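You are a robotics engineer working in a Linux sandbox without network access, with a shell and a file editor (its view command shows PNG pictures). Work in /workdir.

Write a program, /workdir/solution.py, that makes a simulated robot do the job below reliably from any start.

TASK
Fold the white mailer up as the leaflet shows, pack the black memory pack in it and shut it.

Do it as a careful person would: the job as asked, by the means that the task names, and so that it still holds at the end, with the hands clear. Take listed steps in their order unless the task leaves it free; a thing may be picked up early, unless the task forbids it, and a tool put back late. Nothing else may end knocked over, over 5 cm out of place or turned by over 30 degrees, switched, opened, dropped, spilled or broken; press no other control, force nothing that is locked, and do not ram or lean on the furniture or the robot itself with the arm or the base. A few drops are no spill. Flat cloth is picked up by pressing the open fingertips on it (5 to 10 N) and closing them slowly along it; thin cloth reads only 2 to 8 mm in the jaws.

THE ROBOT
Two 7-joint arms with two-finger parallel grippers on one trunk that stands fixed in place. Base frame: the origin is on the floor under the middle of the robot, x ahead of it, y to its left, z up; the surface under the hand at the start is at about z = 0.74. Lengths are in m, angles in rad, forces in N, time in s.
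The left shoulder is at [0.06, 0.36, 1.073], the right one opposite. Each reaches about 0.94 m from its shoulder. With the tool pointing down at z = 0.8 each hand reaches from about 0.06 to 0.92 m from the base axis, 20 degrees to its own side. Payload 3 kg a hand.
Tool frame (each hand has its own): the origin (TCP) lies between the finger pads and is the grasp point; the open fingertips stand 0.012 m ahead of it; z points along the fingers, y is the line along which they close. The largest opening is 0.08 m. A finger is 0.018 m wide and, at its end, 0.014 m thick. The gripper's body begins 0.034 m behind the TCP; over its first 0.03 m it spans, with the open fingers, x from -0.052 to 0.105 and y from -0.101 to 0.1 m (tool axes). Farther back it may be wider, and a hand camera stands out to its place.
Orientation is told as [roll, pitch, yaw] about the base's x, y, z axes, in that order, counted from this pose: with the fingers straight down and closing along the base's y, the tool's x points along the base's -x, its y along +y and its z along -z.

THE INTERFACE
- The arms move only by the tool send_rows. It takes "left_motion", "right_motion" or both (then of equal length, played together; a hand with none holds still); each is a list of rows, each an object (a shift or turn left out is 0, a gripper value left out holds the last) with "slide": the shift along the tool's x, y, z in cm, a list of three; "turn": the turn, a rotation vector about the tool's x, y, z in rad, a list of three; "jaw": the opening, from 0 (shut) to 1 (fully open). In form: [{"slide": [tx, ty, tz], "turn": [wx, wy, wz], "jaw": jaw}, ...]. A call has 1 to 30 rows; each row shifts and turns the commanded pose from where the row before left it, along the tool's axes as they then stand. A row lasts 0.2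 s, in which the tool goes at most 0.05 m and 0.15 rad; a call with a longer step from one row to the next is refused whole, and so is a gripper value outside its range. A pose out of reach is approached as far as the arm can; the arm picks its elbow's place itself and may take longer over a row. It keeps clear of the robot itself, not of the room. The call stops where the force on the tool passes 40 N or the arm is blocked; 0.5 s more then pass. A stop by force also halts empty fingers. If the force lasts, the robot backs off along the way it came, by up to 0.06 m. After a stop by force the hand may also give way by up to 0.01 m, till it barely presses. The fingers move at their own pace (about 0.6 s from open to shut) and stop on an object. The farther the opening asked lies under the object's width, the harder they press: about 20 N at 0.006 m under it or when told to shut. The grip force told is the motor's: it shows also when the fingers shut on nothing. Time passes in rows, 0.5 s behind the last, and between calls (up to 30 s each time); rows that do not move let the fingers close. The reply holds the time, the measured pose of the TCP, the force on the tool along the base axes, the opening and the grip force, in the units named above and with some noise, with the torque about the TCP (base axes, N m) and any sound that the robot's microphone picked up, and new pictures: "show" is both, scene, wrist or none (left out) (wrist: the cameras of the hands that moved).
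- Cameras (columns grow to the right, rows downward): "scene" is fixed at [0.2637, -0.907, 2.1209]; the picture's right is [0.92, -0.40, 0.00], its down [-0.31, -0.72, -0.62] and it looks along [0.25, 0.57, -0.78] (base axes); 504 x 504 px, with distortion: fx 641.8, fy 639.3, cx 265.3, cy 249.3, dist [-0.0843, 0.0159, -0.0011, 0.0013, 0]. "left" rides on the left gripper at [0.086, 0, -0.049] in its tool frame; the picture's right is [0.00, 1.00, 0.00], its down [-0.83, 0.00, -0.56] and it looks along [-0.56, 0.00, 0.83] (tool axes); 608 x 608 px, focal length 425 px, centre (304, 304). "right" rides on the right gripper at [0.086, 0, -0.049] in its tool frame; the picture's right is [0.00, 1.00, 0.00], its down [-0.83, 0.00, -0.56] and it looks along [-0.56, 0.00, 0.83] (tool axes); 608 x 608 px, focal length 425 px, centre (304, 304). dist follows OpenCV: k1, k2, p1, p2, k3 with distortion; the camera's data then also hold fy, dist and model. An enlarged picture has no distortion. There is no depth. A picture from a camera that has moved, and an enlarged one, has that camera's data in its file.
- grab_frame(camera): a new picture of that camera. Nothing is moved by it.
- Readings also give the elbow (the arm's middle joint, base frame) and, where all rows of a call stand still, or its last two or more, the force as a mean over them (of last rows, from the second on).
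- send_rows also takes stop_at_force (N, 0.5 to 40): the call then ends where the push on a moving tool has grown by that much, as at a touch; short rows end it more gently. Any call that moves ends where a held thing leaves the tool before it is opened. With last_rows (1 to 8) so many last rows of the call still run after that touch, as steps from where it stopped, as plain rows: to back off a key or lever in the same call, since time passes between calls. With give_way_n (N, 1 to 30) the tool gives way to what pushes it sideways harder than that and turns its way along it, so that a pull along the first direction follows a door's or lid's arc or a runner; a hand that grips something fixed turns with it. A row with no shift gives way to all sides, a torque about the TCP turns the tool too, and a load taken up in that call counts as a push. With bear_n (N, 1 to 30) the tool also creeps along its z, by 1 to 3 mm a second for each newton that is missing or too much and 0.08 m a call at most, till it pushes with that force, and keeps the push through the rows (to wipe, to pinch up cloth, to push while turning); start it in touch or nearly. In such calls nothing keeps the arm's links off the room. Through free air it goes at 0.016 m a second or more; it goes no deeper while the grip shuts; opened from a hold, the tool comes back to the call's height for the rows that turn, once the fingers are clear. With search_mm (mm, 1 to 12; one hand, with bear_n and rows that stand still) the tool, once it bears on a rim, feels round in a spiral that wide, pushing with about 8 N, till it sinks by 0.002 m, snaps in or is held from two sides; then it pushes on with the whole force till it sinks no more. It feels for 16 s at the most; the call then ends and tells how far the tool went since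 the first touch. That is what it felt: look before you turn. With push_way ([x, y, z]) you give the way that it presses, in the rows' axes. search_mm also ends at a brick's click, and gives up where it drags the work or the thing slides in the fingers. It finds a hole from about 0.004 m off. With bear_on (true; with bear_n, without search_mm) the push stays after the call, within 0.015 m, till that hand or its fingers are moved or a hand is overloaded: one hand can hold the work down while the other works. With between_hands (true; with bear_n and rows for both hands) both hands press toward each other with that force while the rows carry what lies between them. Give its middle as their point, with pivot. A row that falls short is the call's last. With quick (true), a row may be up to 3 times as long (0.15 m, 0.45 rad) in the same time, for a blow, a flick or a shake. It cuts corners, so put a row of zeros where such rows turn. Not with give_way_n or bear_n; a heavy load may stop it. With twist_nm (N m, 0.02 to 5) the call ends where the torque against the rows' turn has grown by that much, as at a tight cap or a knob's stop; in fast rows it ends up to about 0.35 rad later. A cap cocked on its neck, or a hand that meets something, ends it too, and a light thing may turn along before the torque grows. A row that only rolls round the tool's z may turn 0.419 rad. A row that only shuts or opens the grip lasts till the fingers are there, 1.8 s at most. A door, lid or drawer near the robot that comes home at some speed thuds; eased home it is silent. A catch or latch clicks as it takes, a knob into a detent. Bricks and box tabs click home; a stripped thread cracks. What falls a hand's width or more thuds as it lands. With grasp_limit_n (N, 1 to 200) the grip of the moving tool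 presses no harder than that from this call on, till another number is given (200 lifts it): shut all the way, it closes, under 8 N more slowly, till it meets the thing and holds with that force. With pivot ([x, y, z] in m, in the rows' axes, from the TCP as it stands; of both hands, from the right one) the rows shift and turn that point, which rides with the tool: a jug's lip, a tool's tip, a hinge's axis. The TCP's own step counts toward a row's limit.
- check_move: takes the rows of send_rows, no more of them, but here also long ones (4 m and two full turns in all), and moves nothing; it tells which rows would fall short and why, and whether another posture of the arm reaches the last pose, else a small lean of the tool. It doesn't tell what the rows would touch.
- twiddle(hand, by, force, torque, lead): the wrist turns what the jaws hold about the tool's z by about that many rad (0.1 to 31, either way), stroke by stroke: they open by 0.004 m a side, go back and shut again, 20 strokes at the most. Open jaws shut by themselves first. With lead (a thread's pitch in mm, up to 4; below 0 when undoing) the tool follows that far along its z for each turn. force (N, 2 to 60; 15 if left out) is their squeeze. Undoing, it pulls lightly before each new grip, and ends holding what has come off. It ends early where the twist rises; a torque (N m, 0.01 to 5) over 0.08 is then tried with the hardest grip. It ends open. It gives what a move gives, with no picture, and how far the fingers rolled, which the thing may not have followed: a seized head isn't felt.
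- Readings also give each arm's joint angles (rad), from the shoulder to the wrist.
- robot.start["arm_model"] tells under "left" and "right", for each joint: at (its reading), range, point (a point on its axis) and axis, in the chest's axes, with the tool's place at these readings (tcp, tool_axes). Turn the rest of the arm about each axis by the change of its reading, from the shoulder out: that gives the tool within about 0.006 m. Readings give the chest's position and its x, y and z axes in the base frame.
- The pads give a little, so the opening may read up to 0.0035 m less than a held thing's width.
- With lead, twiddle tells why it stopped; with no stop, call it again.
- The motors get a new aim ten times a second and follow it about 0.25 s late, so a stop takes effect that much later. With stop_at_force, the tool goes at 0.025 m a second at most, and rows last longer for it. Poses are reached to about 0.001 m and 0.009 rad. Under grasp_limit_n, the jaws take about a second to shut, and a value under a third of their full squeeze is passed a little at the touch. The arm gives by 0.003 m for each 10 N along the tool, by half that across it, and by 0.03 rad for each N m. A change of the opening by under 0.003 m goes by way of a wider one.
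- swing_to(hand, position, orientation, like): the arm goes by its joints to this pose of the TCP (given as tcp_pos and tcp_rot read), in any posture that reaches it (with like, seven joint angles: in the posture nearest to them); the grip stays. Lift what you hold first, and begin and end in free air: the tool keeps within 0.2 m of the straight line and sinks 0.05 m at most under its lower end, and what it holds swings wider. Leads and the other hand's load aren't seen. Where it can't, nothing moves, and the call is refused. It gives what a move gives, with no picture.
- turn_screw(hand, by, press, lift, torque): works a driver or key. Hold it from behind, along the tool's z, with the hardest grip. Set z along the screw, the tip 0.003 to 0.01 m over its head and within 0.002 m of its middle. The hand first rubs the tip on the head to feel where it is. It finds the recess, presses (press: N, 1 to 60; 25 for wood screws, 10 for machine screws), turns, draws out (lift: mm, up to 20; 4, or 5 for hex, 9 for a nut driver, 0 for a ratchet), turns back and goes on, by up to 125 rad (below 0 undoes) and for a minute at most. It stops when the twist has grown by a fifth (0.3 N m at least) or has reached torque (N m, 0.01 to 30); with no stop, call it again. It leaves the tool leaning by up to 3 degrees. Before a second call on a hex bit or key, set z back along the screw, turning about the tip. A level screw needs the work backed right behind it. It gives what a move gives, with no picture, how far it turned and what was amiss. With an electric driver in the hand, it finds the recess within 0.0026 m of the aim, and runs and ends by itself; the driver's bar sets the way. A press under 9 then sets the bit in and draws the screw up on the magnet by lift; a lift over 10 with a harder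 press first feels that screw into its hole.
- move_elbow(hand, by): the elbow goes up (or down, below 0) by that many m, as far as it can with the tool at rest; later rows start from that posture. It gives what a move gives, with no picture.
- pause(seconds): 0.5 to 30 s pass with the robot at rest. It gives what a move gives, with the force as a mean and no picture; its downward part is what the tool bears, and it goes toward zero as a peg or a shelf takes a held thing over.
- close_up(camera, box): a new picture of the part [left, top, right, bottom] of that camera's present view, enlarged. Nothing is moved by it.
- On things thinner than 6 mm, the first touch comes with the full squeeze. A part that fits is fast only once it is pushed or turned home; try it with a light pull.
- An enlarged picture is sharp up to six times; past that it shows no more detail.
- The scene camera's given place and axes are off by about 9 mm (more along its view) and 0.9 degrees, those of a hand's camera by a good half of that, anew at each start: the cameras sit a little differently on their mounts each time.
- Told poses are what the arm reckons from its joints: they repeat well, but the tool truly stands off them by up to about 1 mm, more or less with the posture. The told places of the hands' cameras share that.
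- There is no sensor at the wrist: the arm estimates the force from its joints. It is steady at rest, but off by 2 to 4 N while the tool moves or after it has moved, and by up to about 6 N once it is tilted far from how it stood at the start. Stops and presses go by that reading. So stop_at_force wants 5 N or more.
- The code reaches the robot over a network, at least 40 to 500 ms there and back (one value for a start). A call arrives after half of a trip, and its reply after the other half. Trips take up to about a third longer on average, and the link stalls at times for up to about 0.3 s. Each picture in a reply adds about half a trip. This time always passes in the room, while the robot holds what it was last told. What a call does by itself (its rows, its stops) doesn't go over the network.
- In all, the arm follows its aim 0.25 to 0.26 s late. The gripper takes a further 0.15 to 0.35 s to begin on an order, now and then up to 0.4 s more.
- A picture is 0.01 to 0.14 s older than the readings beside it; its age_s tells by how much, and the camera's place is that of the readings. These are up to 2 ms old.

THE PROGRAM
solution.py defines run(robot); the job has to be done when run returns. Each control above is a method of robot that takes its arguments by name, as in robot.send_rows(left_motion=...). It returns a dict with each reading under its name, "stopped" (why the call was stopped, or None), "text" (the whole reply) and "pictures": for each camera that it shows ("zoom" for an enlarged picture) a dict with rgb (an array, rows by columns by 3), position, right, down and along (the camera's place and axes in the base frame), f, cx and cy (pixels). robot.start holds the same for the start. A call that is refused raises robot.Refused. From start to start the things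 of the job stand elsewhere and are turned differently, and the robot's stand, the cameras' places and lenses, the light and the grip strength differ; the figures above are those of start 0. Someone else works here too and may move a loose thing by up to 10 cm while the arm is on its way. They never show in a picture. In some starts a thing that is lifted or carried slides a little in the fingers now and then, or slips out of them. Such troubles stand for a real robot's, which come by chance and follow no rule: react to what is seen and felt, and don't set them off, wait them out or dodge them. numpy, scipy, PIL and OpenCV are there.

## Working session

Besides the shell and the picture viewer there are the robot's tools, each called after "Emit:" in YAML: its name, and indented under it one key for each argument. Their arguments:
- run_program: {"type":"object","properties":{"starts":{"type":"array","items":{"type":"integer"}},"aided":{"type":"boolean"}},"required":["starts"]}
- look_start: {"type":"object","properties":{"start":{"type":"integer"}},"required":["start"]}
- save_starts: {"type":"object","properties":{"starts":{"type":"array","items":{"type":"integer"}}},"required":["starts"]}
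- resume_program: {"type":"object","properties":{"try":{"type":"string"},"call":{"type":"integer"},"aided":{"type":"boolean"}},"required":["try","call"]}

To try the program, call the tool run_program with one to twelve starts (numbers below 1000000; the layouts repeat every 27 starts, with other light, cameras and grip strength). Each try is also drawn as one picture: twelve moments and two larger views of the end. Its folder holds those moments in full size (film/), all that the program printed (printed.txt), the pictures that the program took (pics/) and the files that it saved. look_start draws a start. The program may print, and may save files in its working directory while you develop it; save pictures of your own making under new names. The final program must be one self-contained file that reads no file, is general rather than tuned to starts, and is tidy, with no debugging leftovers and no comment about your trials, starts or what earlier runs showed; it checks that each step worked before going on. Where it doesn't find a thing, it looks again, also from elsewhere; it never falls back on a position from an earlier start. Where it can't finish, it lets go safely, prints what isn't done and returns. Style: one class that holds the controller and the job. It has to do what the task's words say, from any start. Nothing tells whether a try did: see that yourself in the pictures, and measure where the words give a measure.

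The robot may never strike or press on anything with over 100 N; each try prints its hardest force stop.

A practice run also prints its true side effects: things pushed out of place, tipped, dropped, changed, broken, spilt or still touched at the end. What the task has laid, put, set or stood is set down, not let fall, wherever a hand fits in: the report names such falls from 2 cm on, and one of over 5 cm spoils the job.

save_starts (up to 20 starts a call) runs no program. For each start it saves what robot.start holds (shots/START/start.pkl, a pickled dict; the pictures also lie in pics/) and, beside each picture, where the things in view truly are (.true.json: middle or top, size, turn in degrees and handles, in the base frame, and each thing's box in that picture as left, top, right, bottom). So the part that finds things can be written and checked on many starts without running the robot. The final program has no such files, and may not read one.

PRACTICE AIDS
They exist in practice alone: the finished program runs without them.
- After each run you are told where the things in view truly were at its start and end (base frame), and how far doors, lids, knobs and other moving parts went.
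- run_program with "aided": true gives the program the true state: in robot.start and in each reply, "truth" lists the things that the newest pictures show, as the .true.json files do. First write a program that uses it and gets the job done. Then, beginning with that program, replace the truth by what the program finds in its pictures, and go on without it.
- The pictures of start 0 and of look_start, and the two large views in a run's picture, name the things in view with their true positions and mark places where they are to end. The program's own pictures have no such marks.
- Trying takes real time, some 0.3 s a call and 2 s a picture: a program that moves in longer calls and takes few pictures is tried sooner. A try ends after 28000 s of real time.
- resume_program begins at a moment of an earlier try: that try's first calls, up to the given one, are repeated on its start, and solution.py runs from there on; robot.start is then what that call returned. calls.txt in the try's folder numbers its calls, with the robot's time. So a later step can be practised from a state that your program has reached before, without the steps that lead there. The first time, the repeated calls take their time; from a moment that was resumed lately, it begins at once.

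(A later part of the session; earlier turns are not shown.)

```bash
cd /workdir; cat src/4fold.py
```

```text
    # ------------------------------------------------------------------ holding the mailer

    def pinch(self, u=-58, lean=22, z=26, bear=0):
        """The holder takes the front wall and bears down by so many mm."""
        def at(height, aside=0):
            return hand((u + aside, -58, height), 180, -lean)

        self.travel('B', shifted(at(200, -25), y=-30), at(110, -25), at(70, -5), jaw=28)
        self.go('B', at(z), step=20)
        self.grip('B', 0, 5)
        if bear:
            self.go('B', at(z - bear), step=2)

    def unpinch(self):
        self.grip('B', 30, 3)
        self.go('B', shifted(self.aim('B'), -10, 0, 50), step=25)
        self.travel('B', shifted(self.aim('B'), -15, -25, 60))

    def slide_to(self, goal):
        """The holder takes the front wall and slides the mailer to a new place."""
        self.pinch(-10, 5, 34)
        name, start = self.hand_of('B'), self.place
        way = np.r_[goal[:2] - start[:2], wrap(goal[2] - start[2])]
        hold = np.linalg.inv(on_table(*start)) @ self.aims[name]
        count = int(max(np.linalg.norm(way[:2]) / 8, abs(way[2]) / 3)) + 2
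        if self.follow({name: [on_table(*start + way * share) @ hold for share in np.linspace(0, 1, count)[1:]]},
                       carrying=True):
            self.place = start + way
        else:
            now = self.aims[name] @ np.linalg.inv(hold)
            self.place = np.r_[now[:2, 3], heading(now[:, 0])]
        self.unpinch()

    # ------------------------------------------------------------------ folding

    def raise_front_wall(self, overfold=148):
        """One fingertip lifts the edge by friction while only the back is held, and the other gets under it.
        Then the holder takes the bottom down; both tips push the wall over and hold it, so that it
        springs back to upright."""
        def both(v1, z1, v2, z2, lean=0):
            return tips((28, v1, z1), (-28, v2, z2), lean)

        def arc(angle, lean=20, under=0):
            reach, slope = 53 - under, max(angle, 90 - lean)
            v = -56.5 - reach * cos(angle) + sin(angle) + 8 * cos(slope)
            z = 1.5 + reach * sin(angle) + cos(angle) - 8 * sin(slope)
            return both(v, z, v, z, lean)

        def hold(v):
            return hand((0, v, CARD), 90, 0, 25, at=(CORNER, 0, TIP))

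        ready = both(-120, 0, -120, 0)
        self.travel('A', shifted(ready, 0, -80, 200), jaw=44)
        self.travel('B', shifted(hold(64), 0, 20, 130), shifted(hold(64), z=40), jaw=80)
        self.confirm_place('B')
        self.press('B', hold(64), 15)
        self.travel('A', shifted(ready, 0, -30, 130), shifted(ready, z=40))
        self.go('A', both(-116, 8, -120, 8), both(-114, 0.5, -119, 1.5), step=10)
        self.go('A', both(-112, -0.4, -117, 1), both(-106, -0.4, -111.5, 1), step=1.5)
        self.go('A', *[both(-106 + 0.06 * z, z, -111.5, 1 + 0.1 * z) for z in (1.5, 3, 5, 7, 9)],
                *[both(-105.4, 9, v, 2) for v in (-109.5, -107.5, -106, -104.8)],
                both(-105, 4.5, -104.6, 4.5), both(-102.2, 8, -102.2, 8, 14), both(-99.2, 14, -99.2, 14, 27), step=3, turn=3)
        self.go('B', shifted(hold(62), z=0.5), shifted(hold(12), z=0.5), step=4)
        self.go('B', shifted(hold(12), z=-6), step=2)
        self.go('A', arc(26, 27, 3), arc(35, 24, 2), arc(45, 20, 1), step=3, turn=2.3)
        self.go('A', *[arc(angle) for angle in (*range(52, 101, 8), *range(92, 35, -12))], step=12)
        self.go('B', shifted(self.aim('B'), z=12), shifted(hold(46), z=8), step=20)
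        self.press('B', hold(46), 13)
        self.go('A', *[arc(angle) for angle in range(50, 121, 7)],
                *[arc(angle, 50 - angle / 4) for angle in np.linspace(124, overfold, 8)], step=8)
        self.wait(8)
        self.go('A', *[arc(angle, 12, -2) for angle in np.linspace(overfold, 85, 8)],
                shifted(arc(85, 12), 0, -15, 40), step=15)
        self.go('B', shifted(self.aim('B'), z=60), step=20)
        self.folds['front'] = 87

    def raise_back_wall(self, overfold=160):
        """Lift the lid by its far edge, push it upright, slide down it and push the back wall over."""
        def both(v1, z1, v2, z2, lean=0):
            return tips((-28, v1, z1), (28, v2, z2), lean)

        def arc(angle, reach, lean):
            v, z = 56.5 + reach * cos(angle) + 1.5 * sin(angle), 1.5 + reach * sin(angle) - 1.5 * cos(angle)
            return both(v, z, v, z, lean)

        hold, ready = hand((-170, 0, CARD), 180, -20, 0, at=(CORNER, 0, TIP)), both(280, 0, 280, 0)
        self.travel('A', shifted(ready, z=160), shifted(ready, z=50), jaw=44)
        self.travel('B', shifted(hold, z=160), shifted(hold, z=40), jaw=80)
        self.confirm_place('A', 'B')
        self.press('B', hold, 17)
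        self.go('A', both(275, 8, 277, 8), both(272, 1, 277, 1.5), step=20)
        self.go('A', both(269, -0.5, 276, 1), both(263, -0.7, 270, 1), step=1.5)
        self.go('A', *[both(263 - 0.16 * z, z, 270 - 0.16 * z, 1.2 + 0.22 * z) for z in np.arange(2.5, 28, 2.5)])
        self.go('A', *[both(258.5 + 0.3 * k, 27.5, 265.5 - 1.5 * k, 7) for k in range(1, 6)])
        self.go('A', both(258, 8, 258, 8), both(254, 10, 254, 10, 14), both(250, 14, 250, 14, 27), step=4, turn=4)
        self.go('A', *[arc(angle, 194 + angle / 10, 27) for angle in (7, 12, 18, 25, 33, 42, 51, 60)], step=20)
        self.go('A', *[arc(angle, 198, 28) for angle in range(68, 101, 8)], step=32)
        self.go('A', arc(105, 175, 28), arc(109, 140, 27), arc(113, 90, 24), arc(118, 42, 21), step=12)
        self.go('A', *[arc(angle, 42, 51 - angle / 4) for angle in np.linspace(122, overfold, 10)], step=4)
        self.wait(8)
        self.go('A', arc(140, 42, 15), arc(120, 42, 25), arc(100, 42, 28), arc(85, 42, 28),
                shifted(arc(85, 42, 28), y=45), step=12)
        self.travel('A', shifted(self.aim('A'), 60, 20, 50), hand((260, 100, 130), 20, 10))
        self.go('B', shifted(hold, z=60), step=20)
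        self.folds['back'] = 86

    def fold_ears(self, overfold=152):
        """Both ears on the worker's side, with the inner finger of the open hand."""
        def finger(u, v, camera, lean=32, z=24):
            return hand((u, v, z), camera, lean * cos(camera), lean * sin(camera), at=(0, 50, TIP))

        def on_ear(end, angle):
            off = 1.5 + 9 * abs(cos(angle)) + 10 * abs(sin(angle))
            u, v = 90 + 38 * cos(angle) + off * sin(angle), 56.5 - 38 * sin(angle) + off * cos(angle)
            return finger(u, v + 2, -90, 24, 28) if end == 'back' else finger(u, -v, -90, 0, 22)

        self.pinch(bear=3)
        self.travel('A', shifted(on_ear('front', -40), 40, 0, 160), shifted(on_ear('front', -40), z=90),
                    on_ear('front', -40), jaw=80)
        self.go('A', *[on_ear('front', angle) for angle in np.linspace(-25, overfold, 12)], step=15)
        self.wait(6)
        self.go('A', *[on_ear('front', angle) for angle in (120, 100, 80, 60)], step=25)
        self.travel('A', finger(170, 10, -45, 20), finger(172, 88, 0), finger(129, 88, 0))
        self.go('A', finger(130, 70, 0), finger(132, 56, 0), finger(131, 46, -10), finger(128, 39, -35),
                finger(122, 32, -60, 30, 26), finger(113, 25, -80, 28, 28), finger(101, 20, -90, 26, 28), step=12)
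        self.go('A', *[on_ear('back', angle) for angle in np.linspace(100, overfold, 5)], step=10)
        self.wait(6)
        self.go('A', *[on_ear('back', angle) for angle in (120, 100, 80)],
                hand((190, 0, 35), -90, 0, -15), hand((215, -10, 60), -90), step=25)
        self.unpinch()
        self.folds.update({self.own('front ear'): 88, self.own('back ear'): 86})

    def raise_side_flap(self):
        """Lift the flap by its far edge and push it up against the ears."""
        def both(u1, z1, u2, z2, lean=0, v=0):
            return tips((u1, v, z1), (u2, v - 30, z2), lean)

        def arc(angle, reach, lean, v=0):
            u, z = 93.2 + reach * cos(angle), reach * sin(angle)
            return both(u, z, u, z, lean, v)

        self.pinch(bear=6)
        self.travel('A', both(235, 160, 240, 160), both(235, 70, 240, 70), both(218, 12, 224, 12), jaw=18)
        self.go('A', both(211, 1.5, 218, 2), step=20)
        self.go('A', both(208, -0.2, 215, 1.2), both(200.5, -0.4, 208.5, 1.2), step=1.5)
        self.go('A', *[both(200.5 - 0.25 * z, z, 208.5 - 0.25 * z, 1.2 + 0.12 * z) for z in range(2, 15, 2)])
        self.go('A', *[both(197 + 0.4 * k, 14, 205 - 1.4 * k, 3) for k in range(1, 6)])
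        self.go('A', arc(3, 105, 0), arc(6, 103, 10), arc(10, 102, 20), arc(18, 100, 25), step=4, turn=4)
        self.go('A', arc(30, 99, 27, -2), arc(45, 98, 27, -9), arc(60, 97, 27, -20), step=10)
        self.go('A', arc(72, 96, 30, -28), arc(82, 95, 33, -32), step=10)
        self.wait(3)
        self.go('A', arc(60, 97, 27, -28), arc(40, 99, 27, -24), arc(30, 135, 20, -16), step=25)
        self.unpinch()
        self.folds.update({self.own('outer'): 45})

    def roll_inner_wall(self):
        """Roll the inner wall over the ears with the inner finger, then shut the jaws on the double wall."""
        def finger(u, z, lean=0, gap=44):
            return hand((u, -4, z), -90, lean, 0, at=(0, gap / 2, TIP))

        self.travel('A', finger(240, 200, 5), finger(235, 85, 10), finger(205, 55, 15), finger(190, 62, 15), jaw=44)
        self.go('A', finger(170, 66, 17), finger(150, 76, 20), finger(125, 86, 20), finger(108, 90, 20), step=8)
        self.go('A', finger(92, 89, 20), finger(78, 84, 20), finger(66, 76, 20), step=5)
        self.go('A', finger(58, 66, 20), finger(54, 56, 20), step=4)
        self.go('A', finger(53, 44, 15), finger(52, 32, 8), step=4)
        self.go('A', finger(52, 24, 3), finger(52, 17), step=4)
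        for gap in (34, 24, 16, 11):
            self.go('A', *[finger(95.2 - gap, 17, 0, gap)] * 2, jaw=gap, step=3)
        for z in (12, 8, 4):
            self.go('A', *[finger(84.2, z, 0, 11)] * 2, step=3)
        self.go('A', *[finger(84.2, 6, 0, 11)] * 4, jaw=0, step=3)
        self.go('A', *[finger(84.2, 14, 0, 11)] * 3, jaw=40)
        self.go('A', finger(84.8, 66, 0, 10), step=20)

    def press_wall_home(self):
        """Press the top of the double wall down, so that the tabs go into their slots."""
        def above(z):
            return hand((89.5, -4, z), -90)

        self.go('A', *[above(66)] * 3, jaw=0)
        self.go('A', above(58), above(44), step=2.5)
        self.go('A', above(60), above(90), hand((130, -30, 110), -90, 10), step=30)

    def build_side_wall(self):
        self.pinch(bear=6)
        self.roll_inner_wall()
        self.press_wall_home()
        self.unpinch()
        self.folds.update({self.own(name): 90 for name in ('outer', 'top', 'inner', 'front ear', 'back ear')})

    def fold_wing(self):
        """Sweep the lid's wing round with one finger and squeeze it against the lid."""
        def finger(u, v, gap=42, lean=68, z=120):
            return hand((u, v, z), 0, lean, 0, at=(-CORNER, gap / 2, TIP))

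        self.pinch(-10, 5, 34, bear=5)
        self.travel('A', finger(210, 0, 42, 20, 200), finger(190, 20, 42, 40, 130), finger(160, 86), finger(113, 86), jaw=42)
        self.go('A', finger(113, 58), finger(110, 44), finger(102, 34), step=8)
        self.go('A', finger(92, 29), finger(83, 27), finger(70, 26), step=6)
        self.go('A', *[finger(62, 26, 36)] * 2, jaw=36, step=5)
        self.go('A', *[finger(52, 30, 30)] * 2, jaw=30, step=6)
        self.go('A', *[finger(52, 45, 15)] * 3, jaw=15, step=5)
        self.wait(7)
        self.go('A', *[finger(56, 12, 56)] * 4, jaw=56, step=8)
        self.go('A', *[finger(58, -2, 78)] * 3, jaw=78, step=8)
        self.go('A', finger(100, -2, 78), finger(150, -2, 78), step=20)
        self.travel('A', hand((220, -30, 140), -45, 20))
        self.unpinch()
        self.folds[self.own('wing')] = 92

    @staticmethod
    def on_tuck(lid, tuck, along, off):
        """A point off the tuck flap's outer face, with the lid and the flap folded by these angles."""
        way = lid + tuck
        return (0, 56.5 - 109.6 * sin(lid) - along * sin(way) + off * cos(way),
                54.6 + 109.6 * cos(lid) + along * cos(way) + off * sin(way))

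    def back_up(self):
        """The holder stands behind the back wall, so that the mailer can't slide away."""
        def behind(v, z, lean=66):
            return hand((0, v, z), -90, 0, lean, at=(CORNER, 0, TIP))

        self.travel('B', behind(230, 230, 10), behind(190, 130, 30), behind(150, 80), behind(85, 48), jaw=80)
        self.go('B', behind(58, 48), step=8)

    def crease_tuck_flap(self):
        """Pinch the flap and turn it about its crease."""
        take = hand((0, 44, 184), 180, 0, -36)
        self.travel('A', shifted(take, 0, -110, 70), shifted(take, *-70 * take[:3, 2]), jaw=80)
        self.go('A', take, step=20)
        self.grip('A', 0, 5)
        self.go('A', *[hand(self.on_tuck(-angle / 15, angle, 20, 0), 180, 0, angle / 15 - angle)
                       for angle in np.linspace(40, 95, 12)])
        self.wait(6)
        self.grip('A', 80)
        self.go('A', shifted(self.aim('A'), 0, -45, 15), step=25)

    def shut_lid(self):
        """One finger bends the tuck flap in while the other bears on the lid; then the lid is pressed home."""
        def steer(lid, tuck, lean, gap, along, give=3):
            off = 1.5 - give + 11.5 * max(0, cos(lid + tuck - lean))
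            return hand(self.on_tuck(lid, tuck, along, off), 180, 0, -lean, at=(0, -gap / 2, TIP))

        def on_lid(lid, lean, gap):
            point = (0, 56.5 - 87 * sin(lid) + 1.5 * cos(lid), 54.6 + 87 * cos(lid) + 1.5 * sin(lid))
            return hand(point, 180, 0, -lean, at=(0, gap / 2, TIP))

        start = steer(0, 52, 34, 64, 31)
        self.travel('A', shifted(start, 0, -30, 45), shifted(start, z=16), jaw=64)
        self.go('A', steer(0, 52, 34, 64, 31, 0), steer(6, 68, 33, 64, 31, 1), steer(13, 82, 30, 64, 33, 2),
                steer(22, 94, 26, 64, 35), steer(34, 104, 20, 64, 36), steer(42, 108, 20, 64, 36), step=8)
        for gap in (54, 46, 41):
            self.go('A', *[steer(43, 110, 20, gap, 36)] * 2, jaw=gap, step=4)
        for lid, gap in ((47, 36), (51, 32), (55, 28)):
            self.go('A', *[steer(lid, 113, lid - 26, gap, gap - 4)] * 2, jaw=gap, step=4)
        self.go('A', steer(59, 113, 33, 28, 24), steer(63, 113, 37, 28, 24), step=4)
        self.go('A', steer(67, 113, 41, 28, 24), steer(73, 111, 45, 28, 24), step=3)
        self.go('A', on_lid(75, 25, 28), on_lid(76, 10, 28), step=4)
        self.go('A', *[on_lid(77, 10, 60)] * 3, jaw=60)
        self.go('A', *[on_lid(lid, 10, 60) for lid in (80, 85, 90, 93)], step=3)
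        self.wait(8)
        self.go('A', shifted(self.aim('A'), z=60), step=15)

    def close_up(self):
        self.back_up()
        self.crease_tuck_flap()
        self.shut_lid()
        self.go('B', shifted(self.aim('B'), 0, 50, 50), step=15)
        self.folds.update(lid=90, tuck=90)

    def own(self, panel):
        """The name of this panel on the worker's side."""
        return panel + ('+' if self.side > 0 else '-')
```

```bash
cd /workdir; cat mk.sh; cat dev*.py 2>/dev/null | head -150; ls; ls runs | tail -12; ls runs/041_start26 | head -50; nproc
```

```text
#!/bin/bash
# mk.sh [python statements with g=Dev(robot)] -> dev solution.py ; mk.sh final -> clean solution.py
cd /workdir
if [ "$1" = final ]; then cat src/*.py > solution.py; else
python3 - "$1" <<'P'
import sys,glob
b=sys.argv[1] or 'g.run()'
open('solution.py','w').write(''.join(open(f).read() for f in sorted(glob.glob('src/*.py')))+open('dev.py').read().replace('BODY',b.replace('\n','\n        ')))
P
fi
python3 -c "import ast;ast.parse(open('/workdir/solution.py').read())"

import traceback,pickle
CHEAT=False
np.set_printoptions(precision=1,suppress=True,linewidth=250)
LOG=open('log.txt','w')
def print(*a):
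    LOG.write(' '.join(str(x) for x in a)+'\n'); LOG.flush()
TN={'front':'front wall','back':'back wall','lid':'lid','tuck':'tuck flap'}
for _m,_w in(('+','right'),('-','left')):
    for _a,_b in(('front ear','front ear'),('back ear','back ear'),('outer','outer wall'),('top','wall top'),('inner','inner wall'),('wing','lid wing')): TN[_a+_m]=_w+' '+_b
def _ab(k): return ''.join(w[0] for w in k[:-1].split())+k[-1] if k[-1] in '+-' else k
class Dev(MailerJob):
    def __init__(s,robot):
        s.th={}; s.fresh=set(); s.n=0; s.trace=True; super().__init__(robot); s.note(robot.start)
    def note(s,r):
        t=r.get('truth')
        if t:
            for x in (t['things'] if isinstance(t,dict) else t): k=x['name'].replace('white mailer ',''); s.th[k]=x; s.fresh.add(k)
    def call(s,c,**a):
        s.n+=1; r=super().call(c,**a); s.note(r)
        f=[f for f in traceback.extract_stack() if f.name not in('call','send','_pk','go','travel','follow','swing','grip','wait','press','look','<listcomp>')][-1]; where='%s:%d'%(f.name,f.lineno)
        for l in r['text'].split('\n'):
            if any(w in l.lower() for w in('heard','out of reach','stopped')): print('   [%d] %s %s'%(s.n,where,l.replace('the force on the tool passed its limit','JOLT').split('(the readings')[0][:150]))
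        if c!='grab_frame': TR.write('%d %.0f %s '%(s.n,r['clock'],where)+' '.join('%s%s F%s j%.0f'%(k,(np.linalg.inv(on_table(*s.place))@s.measured(s.hand_of(k))@[0,0,TIP,1])[:3]*[s.side,1,1],s.force(k).round(),s.opening(s.hand_of(k))) for k in 'AB')+' q '+' '.join(str(np.array(s.read[s.hand_of(k)+'_joint angles'])[[0,1,2,4,6]]) for k in 'AB')+'\n'); TR.flush()
        return r
    def peek(s,tag=''):
        s.fresh=set(); s.note(s.robot.grab_frame(camera=s.hand_of('A'))); s.note(s.robot.grab_frame(camera=s.hand_of('B'))); s.n+=2; print('   peek[%d]'%s.n,tag,s.true())
    def true(s):
        if 'white mailer' not in s.fresh: return ''
        m=s.th['white mailer']; d=np.r_[s.place[:2]-np.array(m['centre'][:2])*1000,wrap(s.place[2]-m['yaw'])]
        o='err %s tilt %s | '%(d,m['tilt'])+' '.join('%s %.0f/%s'%(_ab(k),s.folds[k],'%.0f'%s.th[v]['now'] if v in s.fresh else '?') for k,v in TN.items() if (v in s.fresh and abs(s.th[v]['now']-s.folds[k])>1.5) or k in s.free); s.fresh=set(); return o
    free=()
    def fit(s,*a,**k):
        s.lastfit=r=super().fit(*a,**k); s.shares.append(round(r['share'],2)); return r
    shares=[]; raw=[]; bias=np.zeros(3)
    def prepare(s,c,p): s.raw=s.raw[-7:]+[(c,{k:(np.asarray(v,np.uint8) if k=='rgb' else v) for k,v in p.items()})]; return super().prepare(c,p)
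    def inspect(s,states=({},),free=()):
        s.fresh=set(); s.shares=[]; s.free=free
        s.raw=[]; s.expect=(s.place.copy(),dict(s.folds))
        try:
            if not CHEAT or not any(s.folds.values()): return super().inspect(states,free)
            s.fit=lambda v,*a,**k: dict(place=s.place,folds=s.folds,share=1)
            v=super().inspect(states,free); del s.fit
            s.note(s.robot.grab_frame(camera='scene')); s.n+=1
            m=s.th['white mailer']; print('   truth',{_ab(k):round(s.th[n]['now']) for k,n in TN.items() if n in s.fresh and abs(s.th[n]['now'])>2.5})
            P=[np.array(s.th[k]['centre'][:2])*1000 for k in ('white mailer',)]
            s.place=np.r_[P[0]+s.bias[:2],s.place[2]+wrap(m['yaw']-s.place[2])]; s.folds.update({k:s.th[n]['now'] for k,n in TN.items() if n in s.fresh}); return v
        finally:
            pickle.dump(dict(raw=s.raw,what=getattr(s,'what',''),expect=s.expect,mounts=s.mounts,offsets=s.offsets,bias=s.bias,th={k:s.th[k] for k in s.fresh},read={h+'_opening':.08 for h in HANDS}),open('dump%03d.pkl'%s.n,'wb'))
            print('[%d] %.0fs %s'%(s.n,s.read['clock'],getattr(s,'what','')),s.place,s.shares,'clicks %d'%s.clicks,s.true() or ' '.join('%s %.0f'%(_ab(k),s.folds[k]) for k in free)); s.save()
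    def save(s):
        ST.write(repr(dict(n=s.n,place=s.place.tolist(),folds={k:float(v) for k,v in s.folds.items()},mounts={k:v.tolist() for k,v in s.mounts.items()},offsets={k:v.tolist() for k,v in s.offsets.items()},bias=s.bias.tolist(),site=s.site.tolist(),table_edge=float(s.table_edge),lid_room=float(s.lid_room)))+'\n'); ST.flush()
    def load(s,d):
        for k,v in d.items(): setattr(s,k,{a:np.array(b) if isinstance(b,list) else b for a,b in v.items()} if isinstance(v,dict) else np.array(v) if isinstance(v,list) else v)
        s.aims={h:s.measured(h) for h in HANDS}
    def calibrate(s):
        s.shares=[]; s.free=(); ok=super().calibrate(); s.bias=s.place-np.r_[np.array(s.th['white mailer']['centre'][:2])*1000,0] if 'white mailer' in s.th else s.bias; print('[%d] cal'%s.n,ok,s.shares,s.offsets['left'],s.true()); return ok
    def choose_site(s,v): super().choose_site(v); print('site',s.site,'edge',s.table_edge,'lid',s.lid_room)
    def confirm_place(s,*r):
        if CHEAT: return
        try: super().confirm_place(*r)
        finally: print('   confirm %.2f n%d'%(s.lastfit['share'],s.lastfit['points']),s.lastfit['place']-s.place)
    def find_pack(s,*a):
        p=super().find_pack(*a); t=s.th.get('black memory pack'); print('   [%d] pack'%s.n,p,'' if t is None or p is None else 'err %s'%np.r_[p[:2]-np.array(t['centre'][:2])*1000,wrap(p[2]-t['yaw'],180)]); return p
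    def achieve(s,what,*a,**k): s.what=what; return super().achieve(what,*a,**k)
TR=open('trace.txt','w'); ST=open('states.txt','w')
def run(robot):
    g=Dev(robot)
    try:
        BODY
    except Exception: print(traceback.format_exc()[-900:])
PEEK=()
_go=Dev.go
def _pk(s,*a,**k):
    r=_go(s,*a,**k); f=traceback.extract_stack()[-2]
    if f.name in PEEK: s.peek('%s:%d'%(f.name,f.lineno))
    return r
Dev.go=_pk
arm.py
ck
dev.py
e1.py
e10.py
e10b.py
e2.py
e3.py
e4.py
e5.py
e6.py
e7.py
e8.py
e9.py
e9r.py
ex
kin.py
last.sh
lay.py
lib0.py
lib1.py
lib1_ok1.py
mk.sh
mont.py
mrun.py
msim.py
pics
rect.py
runs
scan.py
shots
solution.py
src
start0
steps.py
steps_ok1.py
t1.py
topv.py
v
vt.py
039_start0
039_start22
039_start26
039_start4
040_start0
040_start22
040_start26
040_start4
041_start0
041_start22
041_start26
041_start4
calls.txt
dump046.pkl
dump096.pkl
dump108.pkl
dump133.pkl
dump145.pkl
dump167.pkl
dump189.pkl
dump212.pkl
dump244.pkl
dump267.pkl
dump290.pkl
dump324.pkl
dump346.pkl
dump374.pkl
dump397.pkl
dump411.pkl
dump445.pkl
film
film.png
log.txt
pics
printed.txt
solution.py
states.txt
trace.txt
2
```

```bash
cd /workdir; for s in 22 4; do echo == $s; grep -v "JOLT\|   truth" runs/041_start$s/log.txt | head -48 | cut -c1-220; done; echo; grep "truth" runs/041_start22/log.txt | head -14 | cut -c1-220;  grep "truth" runs/041_start4/log.txt | sed -n 10,20p | cut -c1-220
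```

```text
== 22
[29] cal True [0.7, 0.72, 0.68, 0.71, 0.71, 0.78, 0.64, 0.72] [-0.1  0.1  0. ] err [ 0.   1.8 -0.2] tilt 0 | 
site [ 550. -161.] edge 370.0 lid 695.0
   [33] pack [534.6  48.7 151.3] err [-0.4  0.7  0.3]
   [36] pack [533.9  49.1 151.2] err [-1.1  1.1  0.2]
   [42] set_pack_down:645 stopped in row 7 (left hand): the force on the tool changed by as much as was asked; the commanded pose now lies on the row's line, as far along as th
   [48] pack [620.5 170.5 180. ] err [-1.5  1.5  1. ]
[61] 101s  [ 576.4 -212.7 -149.9] [0.17, 0.6] clicks 0 err [-0.6  1.3  0.1] tilt 0 | 
[73] 133s  [ 550.3 -160.5 -168.1] [0.67] clicks 0 err [-1.7  1.5 -0.1] tilt 0 | 
[93] cal True [0.77, 0.79, 0.77, 0.75, 0.73, 0.75, 0.74, 0.68] [-0.   0.5  0. ] err [-1.4  1.8 -0. ] tilt 0 | 
[123] 235s Raising the front wall [ 551.6 -164.2 -168. ] [] clicks 0 err [-1.4  1.8  0. ] tilt 0 | front 85/85
[136] 256s Turning the mailer [ 548.6 -158.2 -135. ] [] clicks 0 err [-1.4  1.8  0. ] tilt 0 | 
[161] 315s Raising the back wall [ 545.6 -154.2 -136. ] [] clicks 0 err [-1.4  1.8  0. ] tilt 0 | front 85/85 back 87/87 lid 1/1 tuck 1/1
[173] 334s Turning the mailer [ 547.6 -160.2  -90. ] [] clicks 0 err [-1.4  1.8  0. ] tilt 0 | 
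[195] 388s Folding the ears in [ 545.6 -160.2  -90. ] [] clicks 0 err [-1.4  1.8  0. ] tilt 0 | front 85/? back 87/? fe+ 88/88 be+ 82/82
[217] 442s Folding the ears in [ 543.6 -160.2  -90. ] [] clicks 0 err [-1.4  1.8  0. ] tilt 0 | front 85/? back 87/? fe- 86/86 be- 84/84
[240] 484s Raising a side flap [ 541.6 -162.2  -90. ] [] clicks 0 err [-1.4  1.8  0. ] tilt 0 | front 85/? back 87/? o- 40/40 t- 1/1 i- 1/1
[271] 539s Building a side wall [ 540.6 -162.2  -90. ] [] clicks 0 err [-1.4  1.8  0. ] tilt 0 | front 85/? back 87/? o- 40/40
[471] 888s Building a side wall [ 538.6 -166.2  -90. ] [] clicks 0 err [-1.4  1.8  0. ] tilt 0 | front 85/? back 87/? o- 17/17
[502] 940s Building a side wall [ 537.6 -165.2  -90. ] [] clicks 0 err [-1.4  1.8  0. ] tilt 0 | front 85/? back 87/? o- 18/18
[533] 992s Building a side wall [ 535.6 -165.2  -90. ] [] clicks 0 err [-1.4  1.8  0. ] tilt 0 | front 85/? back 87/? o- 17/17
The job is not done: Building a side wall did not work.
== 4
[29] cal True [0.81, 0.79, 0.87, 0.79, 0.74, 0.78, 0.83, 0.62] [ 1.5 -0.   0. ] err [ 0.2 -0.4 -0.3] tilt 0 | 
site [550. -65.] edge 326.0 lid 501.0
   [33] pack [559.1 237.6 173.7] err [ 0.1 -0.4 -0.3]
   [36] pack [558.6 237.8 173.7] err [-0.4 -0.2 -0.3]
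   [42] set_pack_down:645 stopped in row 6 (left hand): the force on the tool changed by as much as was asked; the commanded pose now lies on the row's line, as far along as th
   [48] pack [620.4 263.9 179.1] err [ 0.4 -1.1 -0.9]
[61] 102s  [ 598.2 -113.4 -146.1] [0.75] clicks 0 err [ 0.2 -0.4 -0.1] tilt 0 | 
[75] 133s  [ 566.2  -90.1 -160.7] [0.81] clicks 0 err [ 0.2 -0.1  0.3] tilt 0 | 
[88] 162s  [ 550.1  -65.3 -168.2] [0.82] clicks 0 err [ 0.1 -0.3 -0.2] tilt 0 | 
[108] cal True [0.77, 0.77, 0.81, 0.73, 0.67, 0.71, 0.69, 0.61] [1.1 0.2 0. ] err [-0.2 -0.5  0. ] tilt 0 | 
[139] 266s Raising the front wall [ 552.8  -68.5 -168. ] [] clicks 0 err [-0.2 -0.5  0. ] tilt 0 | front 84/84
[152] 286s Turning the mailer [ 499.8  -63.5 -135. ] [] clicks 0 err [-0.2 -0.5  0. ] tilt 0 | 
[177] 344s Raising the back wall [ 496.8  -59.5 -136. ] [] clicks 0 err [-0.2 -0.5  0. ] tilt 0 | front 84/84 back 87/87 lid 1/1 tuck 1/1
[190] 364s Turning the mailer [547.8 -63.5 -90. ] [] clicks 0 err [-0.2 -0.5  0. ] tilt 0 | 
[212] 417s Folding the ears in [545.8 -62.5 -90. ] [] clicks 0 err [-0.2 -0.5  0. ] tilt 0 | front 84/? back 87/? fe+ 85/85 be+ 83/83
[234] 470s Folding the ears in [544.8 -62.5 -90. ] [] clicks 0 err [-0.2 -0.5  0. ] tilt 0 | front 84/? back 87/? fe- 89/89 be- 84/84
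[257] 511s Raising a side flap [544.8 -64.5 -90. ] [] clicks 0 err [-0.2 -0.5  0. ] tilt 0 | front 84/? back 87/? o- 41/41 t- 1/1 i- 1/1
   [271] roll_inner_wall:933 stopped in row 2 (left hand): the held thing left the tool; the commanded pose is now the measured one
   [280] press_wall_home:946 heard: click, click
[290] 567s Building a side wall [544.8 -64.5 -90. ] [] clicks 2 err [-0.2 -0.5  0. ] tilt 0 | front 90/90 back 87/? o- 89/89
[314] 608s Raising a side flap [542.8 -64.5 -90. ] [] clicks 0 err [-0.2 -0.5  0. ] tilt 0 | front 90/90 back 87/? o+ 0/0 t+ -0/-0 i+ -0/?
[337] 649s Raising a side flap [540.8 -64.5 -90. ] [] clicks 0 err [-0.2 -0.5  0. ] tilt 0 | front 90/? back 87/? o+ 41/41 t+ 1/1 i+ 1/1
   [359] press_wall_home:946 heard: click, click
[369] 704s Building a side wall [538.8 -65.5 -90. ] [] clicks 2 err [-0.2 -0.5  0. ] tilt 0 | front 90/? back 87/? o+ 89/89
   [373] pack [619.5 263.9 179.1] err [-0.5 -1.1 -0.9]
   [376] pack [619.5 264.  180. ] err [-0.5 -1.   0. ]
   [383] set_pack_down:645 stopped in row 7 (left hand): the force on the tool changed by as much as was asked; the commanded pose now lies on the row's line, as far along as th
[391] 738s Putting the pack in [538.8 -65.5 -90. ] [] clicks 0 err [-0.2 -0.5  0. ] tilt 0 | 
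   [395] pack [544.5 -67.5 180. ] err [-0.5 -0.5  0. ]
[418] 790s Folding a wing in [536.8 -65.5 -90. ] [] clicks 0 err [-0.2 -0.5  0. ] tilt 0 | lid -1/-1 tuck 1/1 w+ 92/92
[441] 834s Folding a wing in [536.8 -66.5 -90. ] [] clicks 0 err [-0.2 -0.5  0. ] tilt 0 | lid 1/1 tuck 1/1 w- 93/93
[455] 860s Turning the mailer [ 547.8  -62.5 -180. ] [] clicks 0 err [-0.2 -0.5  0. ] tilt 0 | 
[487] 938s Shutting the lid [ 548.8  -54.5 -180. ] [] clicks 0 err [-0.2 -0.5  0. ] tilt 0 | lid 60/60
[519] 1017s Shutting the lid [ 548.8    8.5 -180. ] [] clicks 0 err [-0.2 -0.5  0. ] tilt 0 | lid 63/63
[552] 1096s Shutting the lid [ 547.8   71.5 -180. ] [] clicks 0 err [-0.2 -0.5  0. ] tilt 0 | lid 63/63
[585] 1174s Shutting the lid [ 546.8  132.5 -180. ] [] clicks 0 err [-0.2 -0.5  0. ] tilt 0 | lid 63/63
The job is not done: Shutting the lid did not work.

   truth {'front': 85, 'fe+': -7, 'fe-': -7}
   truth {'front': 85, 'fe+': -7, 'fe-': -7}
   truth {'front': 85, 'back': 87, 'fe+': -7, 'be+': -13, 'fe-': -7}
   truth {'fe+': -7, 'be+': -13, 'fe-': -7, 'be-': -13}
   truth {'fe+': 88, 'be+': 82, 'fe-': -7, 'be-': -13}
   truth {'fe+': 87, 'be+': 82, 'fe-': 86, 'be-': 84}
   truth {'fe+': 87, 'be+': 82, 'fe-': 86, 'be-': 84, 'o-': 40}
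   truth {'fe+': 87, 'be+': 82, 'fe-': 86, 'be-': 84, 'o-': 40, 't-': 39, 'i-': 64}
   truth {'fe+': 87, 'be+': 82, 'fe-': 86, 'be-': 84, 'o-': 17, 't-': 67, 'i-': 43}
   truth {'fe+': 87, 'be+': 82, 'fe-': 86, 'be-': 84, 'o-': 18, 't-': 67, 'i-': 43}
   truth {'fe+': 87, 'be+': 82, 'fe-': 86, 'be-': 84, 'o-': 17, 't-': 67, 'i-': 43}
   truth {'fe+': 86, 'be+': 83, 'o+': 41, 'fe-': 90, 'o-': 90, 't-': 86, 'i-': 93}
   truth {'fe+': 90, 'be+': 89, 'o+': 89, 't+': 90, 'i+': 89, 'fe-': 90, 'be-': 89, 'o-': 89, 't-': 86, 'i-': 93}
   truth {'front': 90, 'back': 85, 'fe+': 90, 'o+': 89, 't+': 90, 'i+': 89, 'fe-': 90, 'be-': 89, 'o-': 89, 't-': 86, 'i-': 93}
   truth {'front': 90, 'fe+': 90, 'be+': 90, 'o+': 90, 't+': 90, 'i+': 89, 'w+': 92, 'fe-': 90, 'be-': 90, 'o-': 90, 't-': 86, 'i-': 94}
   truth {'front': 90, 'fe+': 90, 'be+': 90, 'o+': 90, 't+': 90, 'i+': 89, 'w+': 92, 'fe-': 90, 'be-': 90, 'o-': 90, 't-': 86, 'i-': 94, 'w-': 93}
   truth {'front': 90, 'back': 91, 'fe+': 90, 'be+': 90, 'o+': 90, 't+': 90, 'i+': 89, 'w+': 92, 'fe-': 90, 'be-': 90, 'o-': 90, 't-': 86, 'i-': 94, 'w-': 92}
   truth {'front': 84, 'back': 84, 'lid': 60, 'tuck': -6, 'fe+': 89, 'be+': 89, 'o+': 89, 't+': 86, 'i+': 93, 'w+': 92, 'fe-': 89, 'o-': 89, 't-': 85, 'i-': 94, 'w-': 92}
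   truth {'front': 84, 'back': 84, 'lid': 63, 'tuck': -6, 'fe+': 89, 'be+': 89, 'o+': 89, 't+': 86, 'i+': 93, 'w+': 92, 'fe-': 89, 'o-': 89, 't-': 85, 'i-': 94, 'w-': 92}
   truth {'front': 84, 'back': 85, 'lid': 63, 'tuck': -6, 'fe+': 89, 'o+': 89, 't+': 86, 'i+': 93, 'w+': 92, 'fe-': 89, 'o-': 89, 't-': 85, 'i-': 94, 'w-': 92}
   truth {'front': 84, 'back': 86, 'lid': 63, 'tuck': -6, 'fe+': 89, 'o+': 89, 't+': 86, 'i+': 93, 'w+': 92, 'fe-': 89, 'o-': 89, 't-': 85, 'i-': 94, 'w-': 92}
```

```bash
cd /workdir; awk '$1>=241 && $1<=265' runs/041_start22/trace.txt | sed 's/ q .*//' | cut -c1-170; echo; awk '$1>=213 && $1<=244' runs/041_start26/trace.txt | sed 's/ q .*//' | cut -c1-170
```

```text
241 487 pinch:773 A[139.8 -36.  284.2] F[-2. -2. -1.] j80 B[-62.3 -57.3  70.3] F[1. 2. 1.] j28
242 489 pinch:774 A[140.2 -35.5 283.9] F[-2. -1. -1.] j80 B[-56.6 -57.5  26. ] F[2. 1. 2.] j28
243 491 pinch:775 A[140.1 -35.4 283.9] F[-2. -1. -1.] j80 B[-56.6 -57.5  26.2] F[2. 1. 1.] j3
244 492 pinch:777 A[140.3 -35.7 284. ] F[-1. -1. -1.] j80 B[-56.6 -57.1  26.1] F[ 1. -3. 18.] j3
245 496 roll_inner_wall:926 A[211.1  -4.3  55.9] F[-2. -1. -1.] j44 B[-56.6 -57.   26.3] F[ 2. -3. 18.] j3
246 499 roll_inner_wall:927 A[128.1  -4.3  82.3] F[-0. -1. -0.] j43 B[-56.7 -56.9  26.3] F[ 4. -3. 17.] j3
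247 502 roll_inner_wall:928 A[86.8 -3.8 68.7] F[1. 0. 1.] j43 B[-56.8 -56.6  26.3] F[ 2. -3. 18.] j3
248 504 roll_inner_wall:929 A[74.5 -4.  49.1] F[-0.  1.  2.] j44 B[-56.8 -56.6  26.3] F[ 1. -2. 18.] j3
249 506 roll_inner_wall:930 A[73.1 -4.1 29.5] F[-1. -0.  0.] j44 B[-56.8 -56.6  26.3] F[ 1. -2. 17.] j3
250 507 roll_inner_wall:931 A[73.  -4.5 16.3] F[-4. -2. -1.] j44 B[-56.8 -56.5  26.2] F[ 1. -2. 18.] j3
251 509 roll_inner_wall:933 A[77.8 -4.1 16.7] F[-3. -2. -1.] j34 B[-56.9 -56.4  26. ] F[ 1. -3. 18.] j3
252 510 roll_inner_wall:933 A[82.5 -4.8 17. ] F[-3. -1. -1.] j24 B[-57.1 -56.2  26. ] F[ 1. -2. 16.] j3
253 512 roll_inner_wall:933 A[86.5 -4.5 16.3] F[-3. -2. -2.] j16 B[-57.1 -56.3  26. ] F[ 1. -2. 17.] j3
254 513 roll_inner_wall:933 A[88.2 -4.5 16.4] F[-5. -2. -3.] j12 B[-57.  -56.2  26. ] F[ 1. -1. 16.] j3
255 514 roll_inner_wall:935 A[88.9 -3.6 12.7] F[-2. -1. -1.] j11 B[-56.9 -56.2  26. ] F[ 2. -2. 16.] j3
256 515 roll_inner_wall:935 A[88.6 -3.6 11.9] F[-3. -1.  5.] j11 B[-56.9 -56.2  26. ] F[ 2. -1. 16.] j3
257 517 roll_inner_wall:935 A[88.5 -3.3 11.7] F[ 0. -4. 14.] j11 B[-56.9 -56.3  26. ] F[ 1. -1. 15.] j3
258 518 roll_inner_wall:936 A[88.5 -3.2 11.7] F[-1. -3. 11.] j9 B[-57.  -56.2  25.9] F[ 1. -1. 16.] j3
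259 520 roll_inner_wall:937 A[89.7 -4.  13.5] F[-2. -2.  0.] j40 B[-57.  -56.2  25.9] F[ 2. -1. 16.] j3
260 522 roll_inner_wall:938 A[90.2 -3.9 66. ] F[-2.  0. -1.] j40 B[-56.9 -56.2  25.9] F[ 2. -0. 14.] j3
261 523 press_wall_home:945 A[90.1 -4.1 66.1] F[-3.  0. -2.] j0 B[-56.9 -56.1  25.9] F[ 3. -1. 14.] j3
262 526 press_wall_home:946 A[85.4 -3.7 57.2] F[-4. -6. 23.] j0 B[-56.9 -56.3  25.9] F[ 3. -1. 14.] j3
263 528 press_wall_home:947 A[130.2 -30.3 109.3] F[-2. -1. -2.] j0 B[-56.9 -56.1  25.9] F[ 2. -2. 15.] j3
264 531 unpinch:780 A[130.  -30.  109.1] F[-1. -1. -1.] j0 B[-57.  -56.2  25.9] F[2. 1. 0.] j30
265 532 unpinch:781 A[129.8 -30.1 109.1] F[-2. -1. -1.] j0 B[-66.8 -58.5  70.2] F[ 2. -0.  1.] j30

213 505 pinch:773 A[141.  -36.6 284.6] F[ 1. -1.  0.] j80 B[-62.4 -58.8  70.4] F[ 1. -1.  1.] j28
214 506 pinch:774 A[141.  -36.4 284.5] F[ 0. -0.  0.] j80 B[-57.  -58.1  27.2] F[ 0. -2.  0.] j28
215 509 pinch:775 A[141.  -36.4 284.4] F[ 0. -1.  0.] j80 B[-57.  -58.3  27.1] F[-0. -2. -1.] j3
216 510 pinch:777 A[141.2 -36.7 284.6] F[ 1. -1.  1.] j80 B[-57.1 -57.8  26.9] F[ 1. -6. 17.] j3
217 515 roll_inner_wall:926 A[211.3  -4.3  56.1] F[2. 0. 0.] j44 B[-57.1 -57.6  26.9] F[ 3. -5. 14.] j3
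218 518 roll_inner_wall:927 A[128.4  -4.6  82. ] F[ 2. -0.  0.] j44 B[-57.  -57.5  26.6] F[ 1. -5. 16.] j3
219 521 roll_inner_wall:928 A[87.1 -4.1 69.1] F[ 3. -2.  0.] j43 B[-57.1 -57.3  26.5] F[ 0. -4. 16.] j3
220 524 roll_inner_wall:929 A[74.4 -3.9 50.1] F[ 2. -1.  3.] j44 B[-57.2 -57.3  26.5] F[ 0. -4. 17.] j3
221 526 roll_inner_wall:930 A[73.6 -4.3 30. ] F[1. 1. 1.] j44 B[-57.2 -57.3  26.5] F[-1. -3. 15.] j3
222 528 roll_inner_wall:931 A[74.  -4.5 16.7] F[ 1. -1.  2.] j44 B[-57.2 -57.2  26.5] F[-1. -2. 14.] j3
223 529 roll_inner_wall:933 A[79.2 -3.9 16.9] F[ 3.  0. -1.] j33 B[-57.  -57.1  26.5] F[ 0. -3. 14.] j3
224 532 roll_inner_wall:933 A[83.4 -4.4 17. ] F[-1. -0.  2.] j24 B[-57.3 -57.1  26.5] F[ 1. -3. 16.] j3
225 534 roll_inner_wall:933 A[86.9 -4.4 18.4] F[-1. -3.  2.] j17 B[-57.2 -57.   26.4] F[-0. -2. 13.] j3
226 536 roll_inner_wall:933 A[91.  -3.9 18.2] F[ 1.  0. -1.] j14 B[-56.7 -56.5  26.4] F[ 0. -2.  0.] j3
227 537 roll_inner_wall:933 A[89.3 -3.6 17.1] F[2. 1. 1.] j11 B[-57.2 -56.7  26.4] F[-0. -2. -0.] j3
228 539 roll_inner_wall:935 A[89.7 -3.6 12.1] F[ 2. -0.  1.] j11 B[-57.1 -56.7  26.5] F[-1. -2. -1.] j3
229 540 roll_inner_wall:935 A[89.2 -3.8 10.5] F[ 3. -3.  6.] j12 B[-57.2 -56.7  26.5] F[-1. -2. -2.] j3
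230 542 roll_inner_wall:935 A[88.8 -3.6 10.4] F[ 4. -4. 11.] j12 B[-57.2 -56.6  26.6] F[-2. -1. -1.] j3
231 544 roll_inner_wall:936 A[89.6 -3.3 10.3] F[ 5. -2.  8.] j9 B[-57.6 -56.6  26.9] F[-3. -2. -1.] j3
232 546 roll_inner_wall:937 A[89.2 -3.9 14.6] F[ 0. -0. -0.] j40 B[-56.6 -56.7  26.6] F[-1. -2.  1.] j3
233 547 roll_inner_wall:938 A[89.  -4.1 65.8] F[ 0. -1. -0.] j40 B[-56.7 -56.8  26.6] F[-1. -2. -0.] j3
234 549 press_wall_home:945 A[89.1 -3.9 65.9] F[ 0. -0.  1.] j0 B[-56.7 -56.7  26.6] F[ 0. -1. -1.] j3
235 552 press_wall_home:946 A[87.5 -3.7 55.9] F[ 5. -6. 21.] j0 B[-56.7 -56.8  26.5] F[-1. -0. -1.] j3
236 555 press_wall_home:947 A[129.6 -30.1 110.2] F[ 1. -1.  0.] j0 B[-56.8 -56.7  26.6] F[ 1. -2. -1.] j3
237 557 unpinch:780 A[129.7 -30.1 110.2] F[ 0. -2.  0.] j0 B[-56.8 -56.7  26.6] F[-0. -2. -1.] j30
238 558 unpinch:781 A[128.5 -30.2 109.9] F[ 1. -2. -1.] j0 B[-66.9 -56.7  76.4] F[ 1. -2. -1.] j30
239 560 unpinch:782 A[128.8 -29.7 109.7] F[ 2. -2. -0.] j0 B[-81.6 -81.5 135.7] F[-1. -3. -1.] j30
240 564 inspect:587 A[139.6 -37.9 283.8] F[ 1. -1.  0.] j80 B[-136.3  -35.8  290.8] F[ 1. -2. -0.] j80
241 565 inspect:591 A[139.4 -38.  283.8] F[ 2. -1.  2.] j80 B[-136.3  -35.7  290.8] F[ 1. -2.  0.] j80
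```

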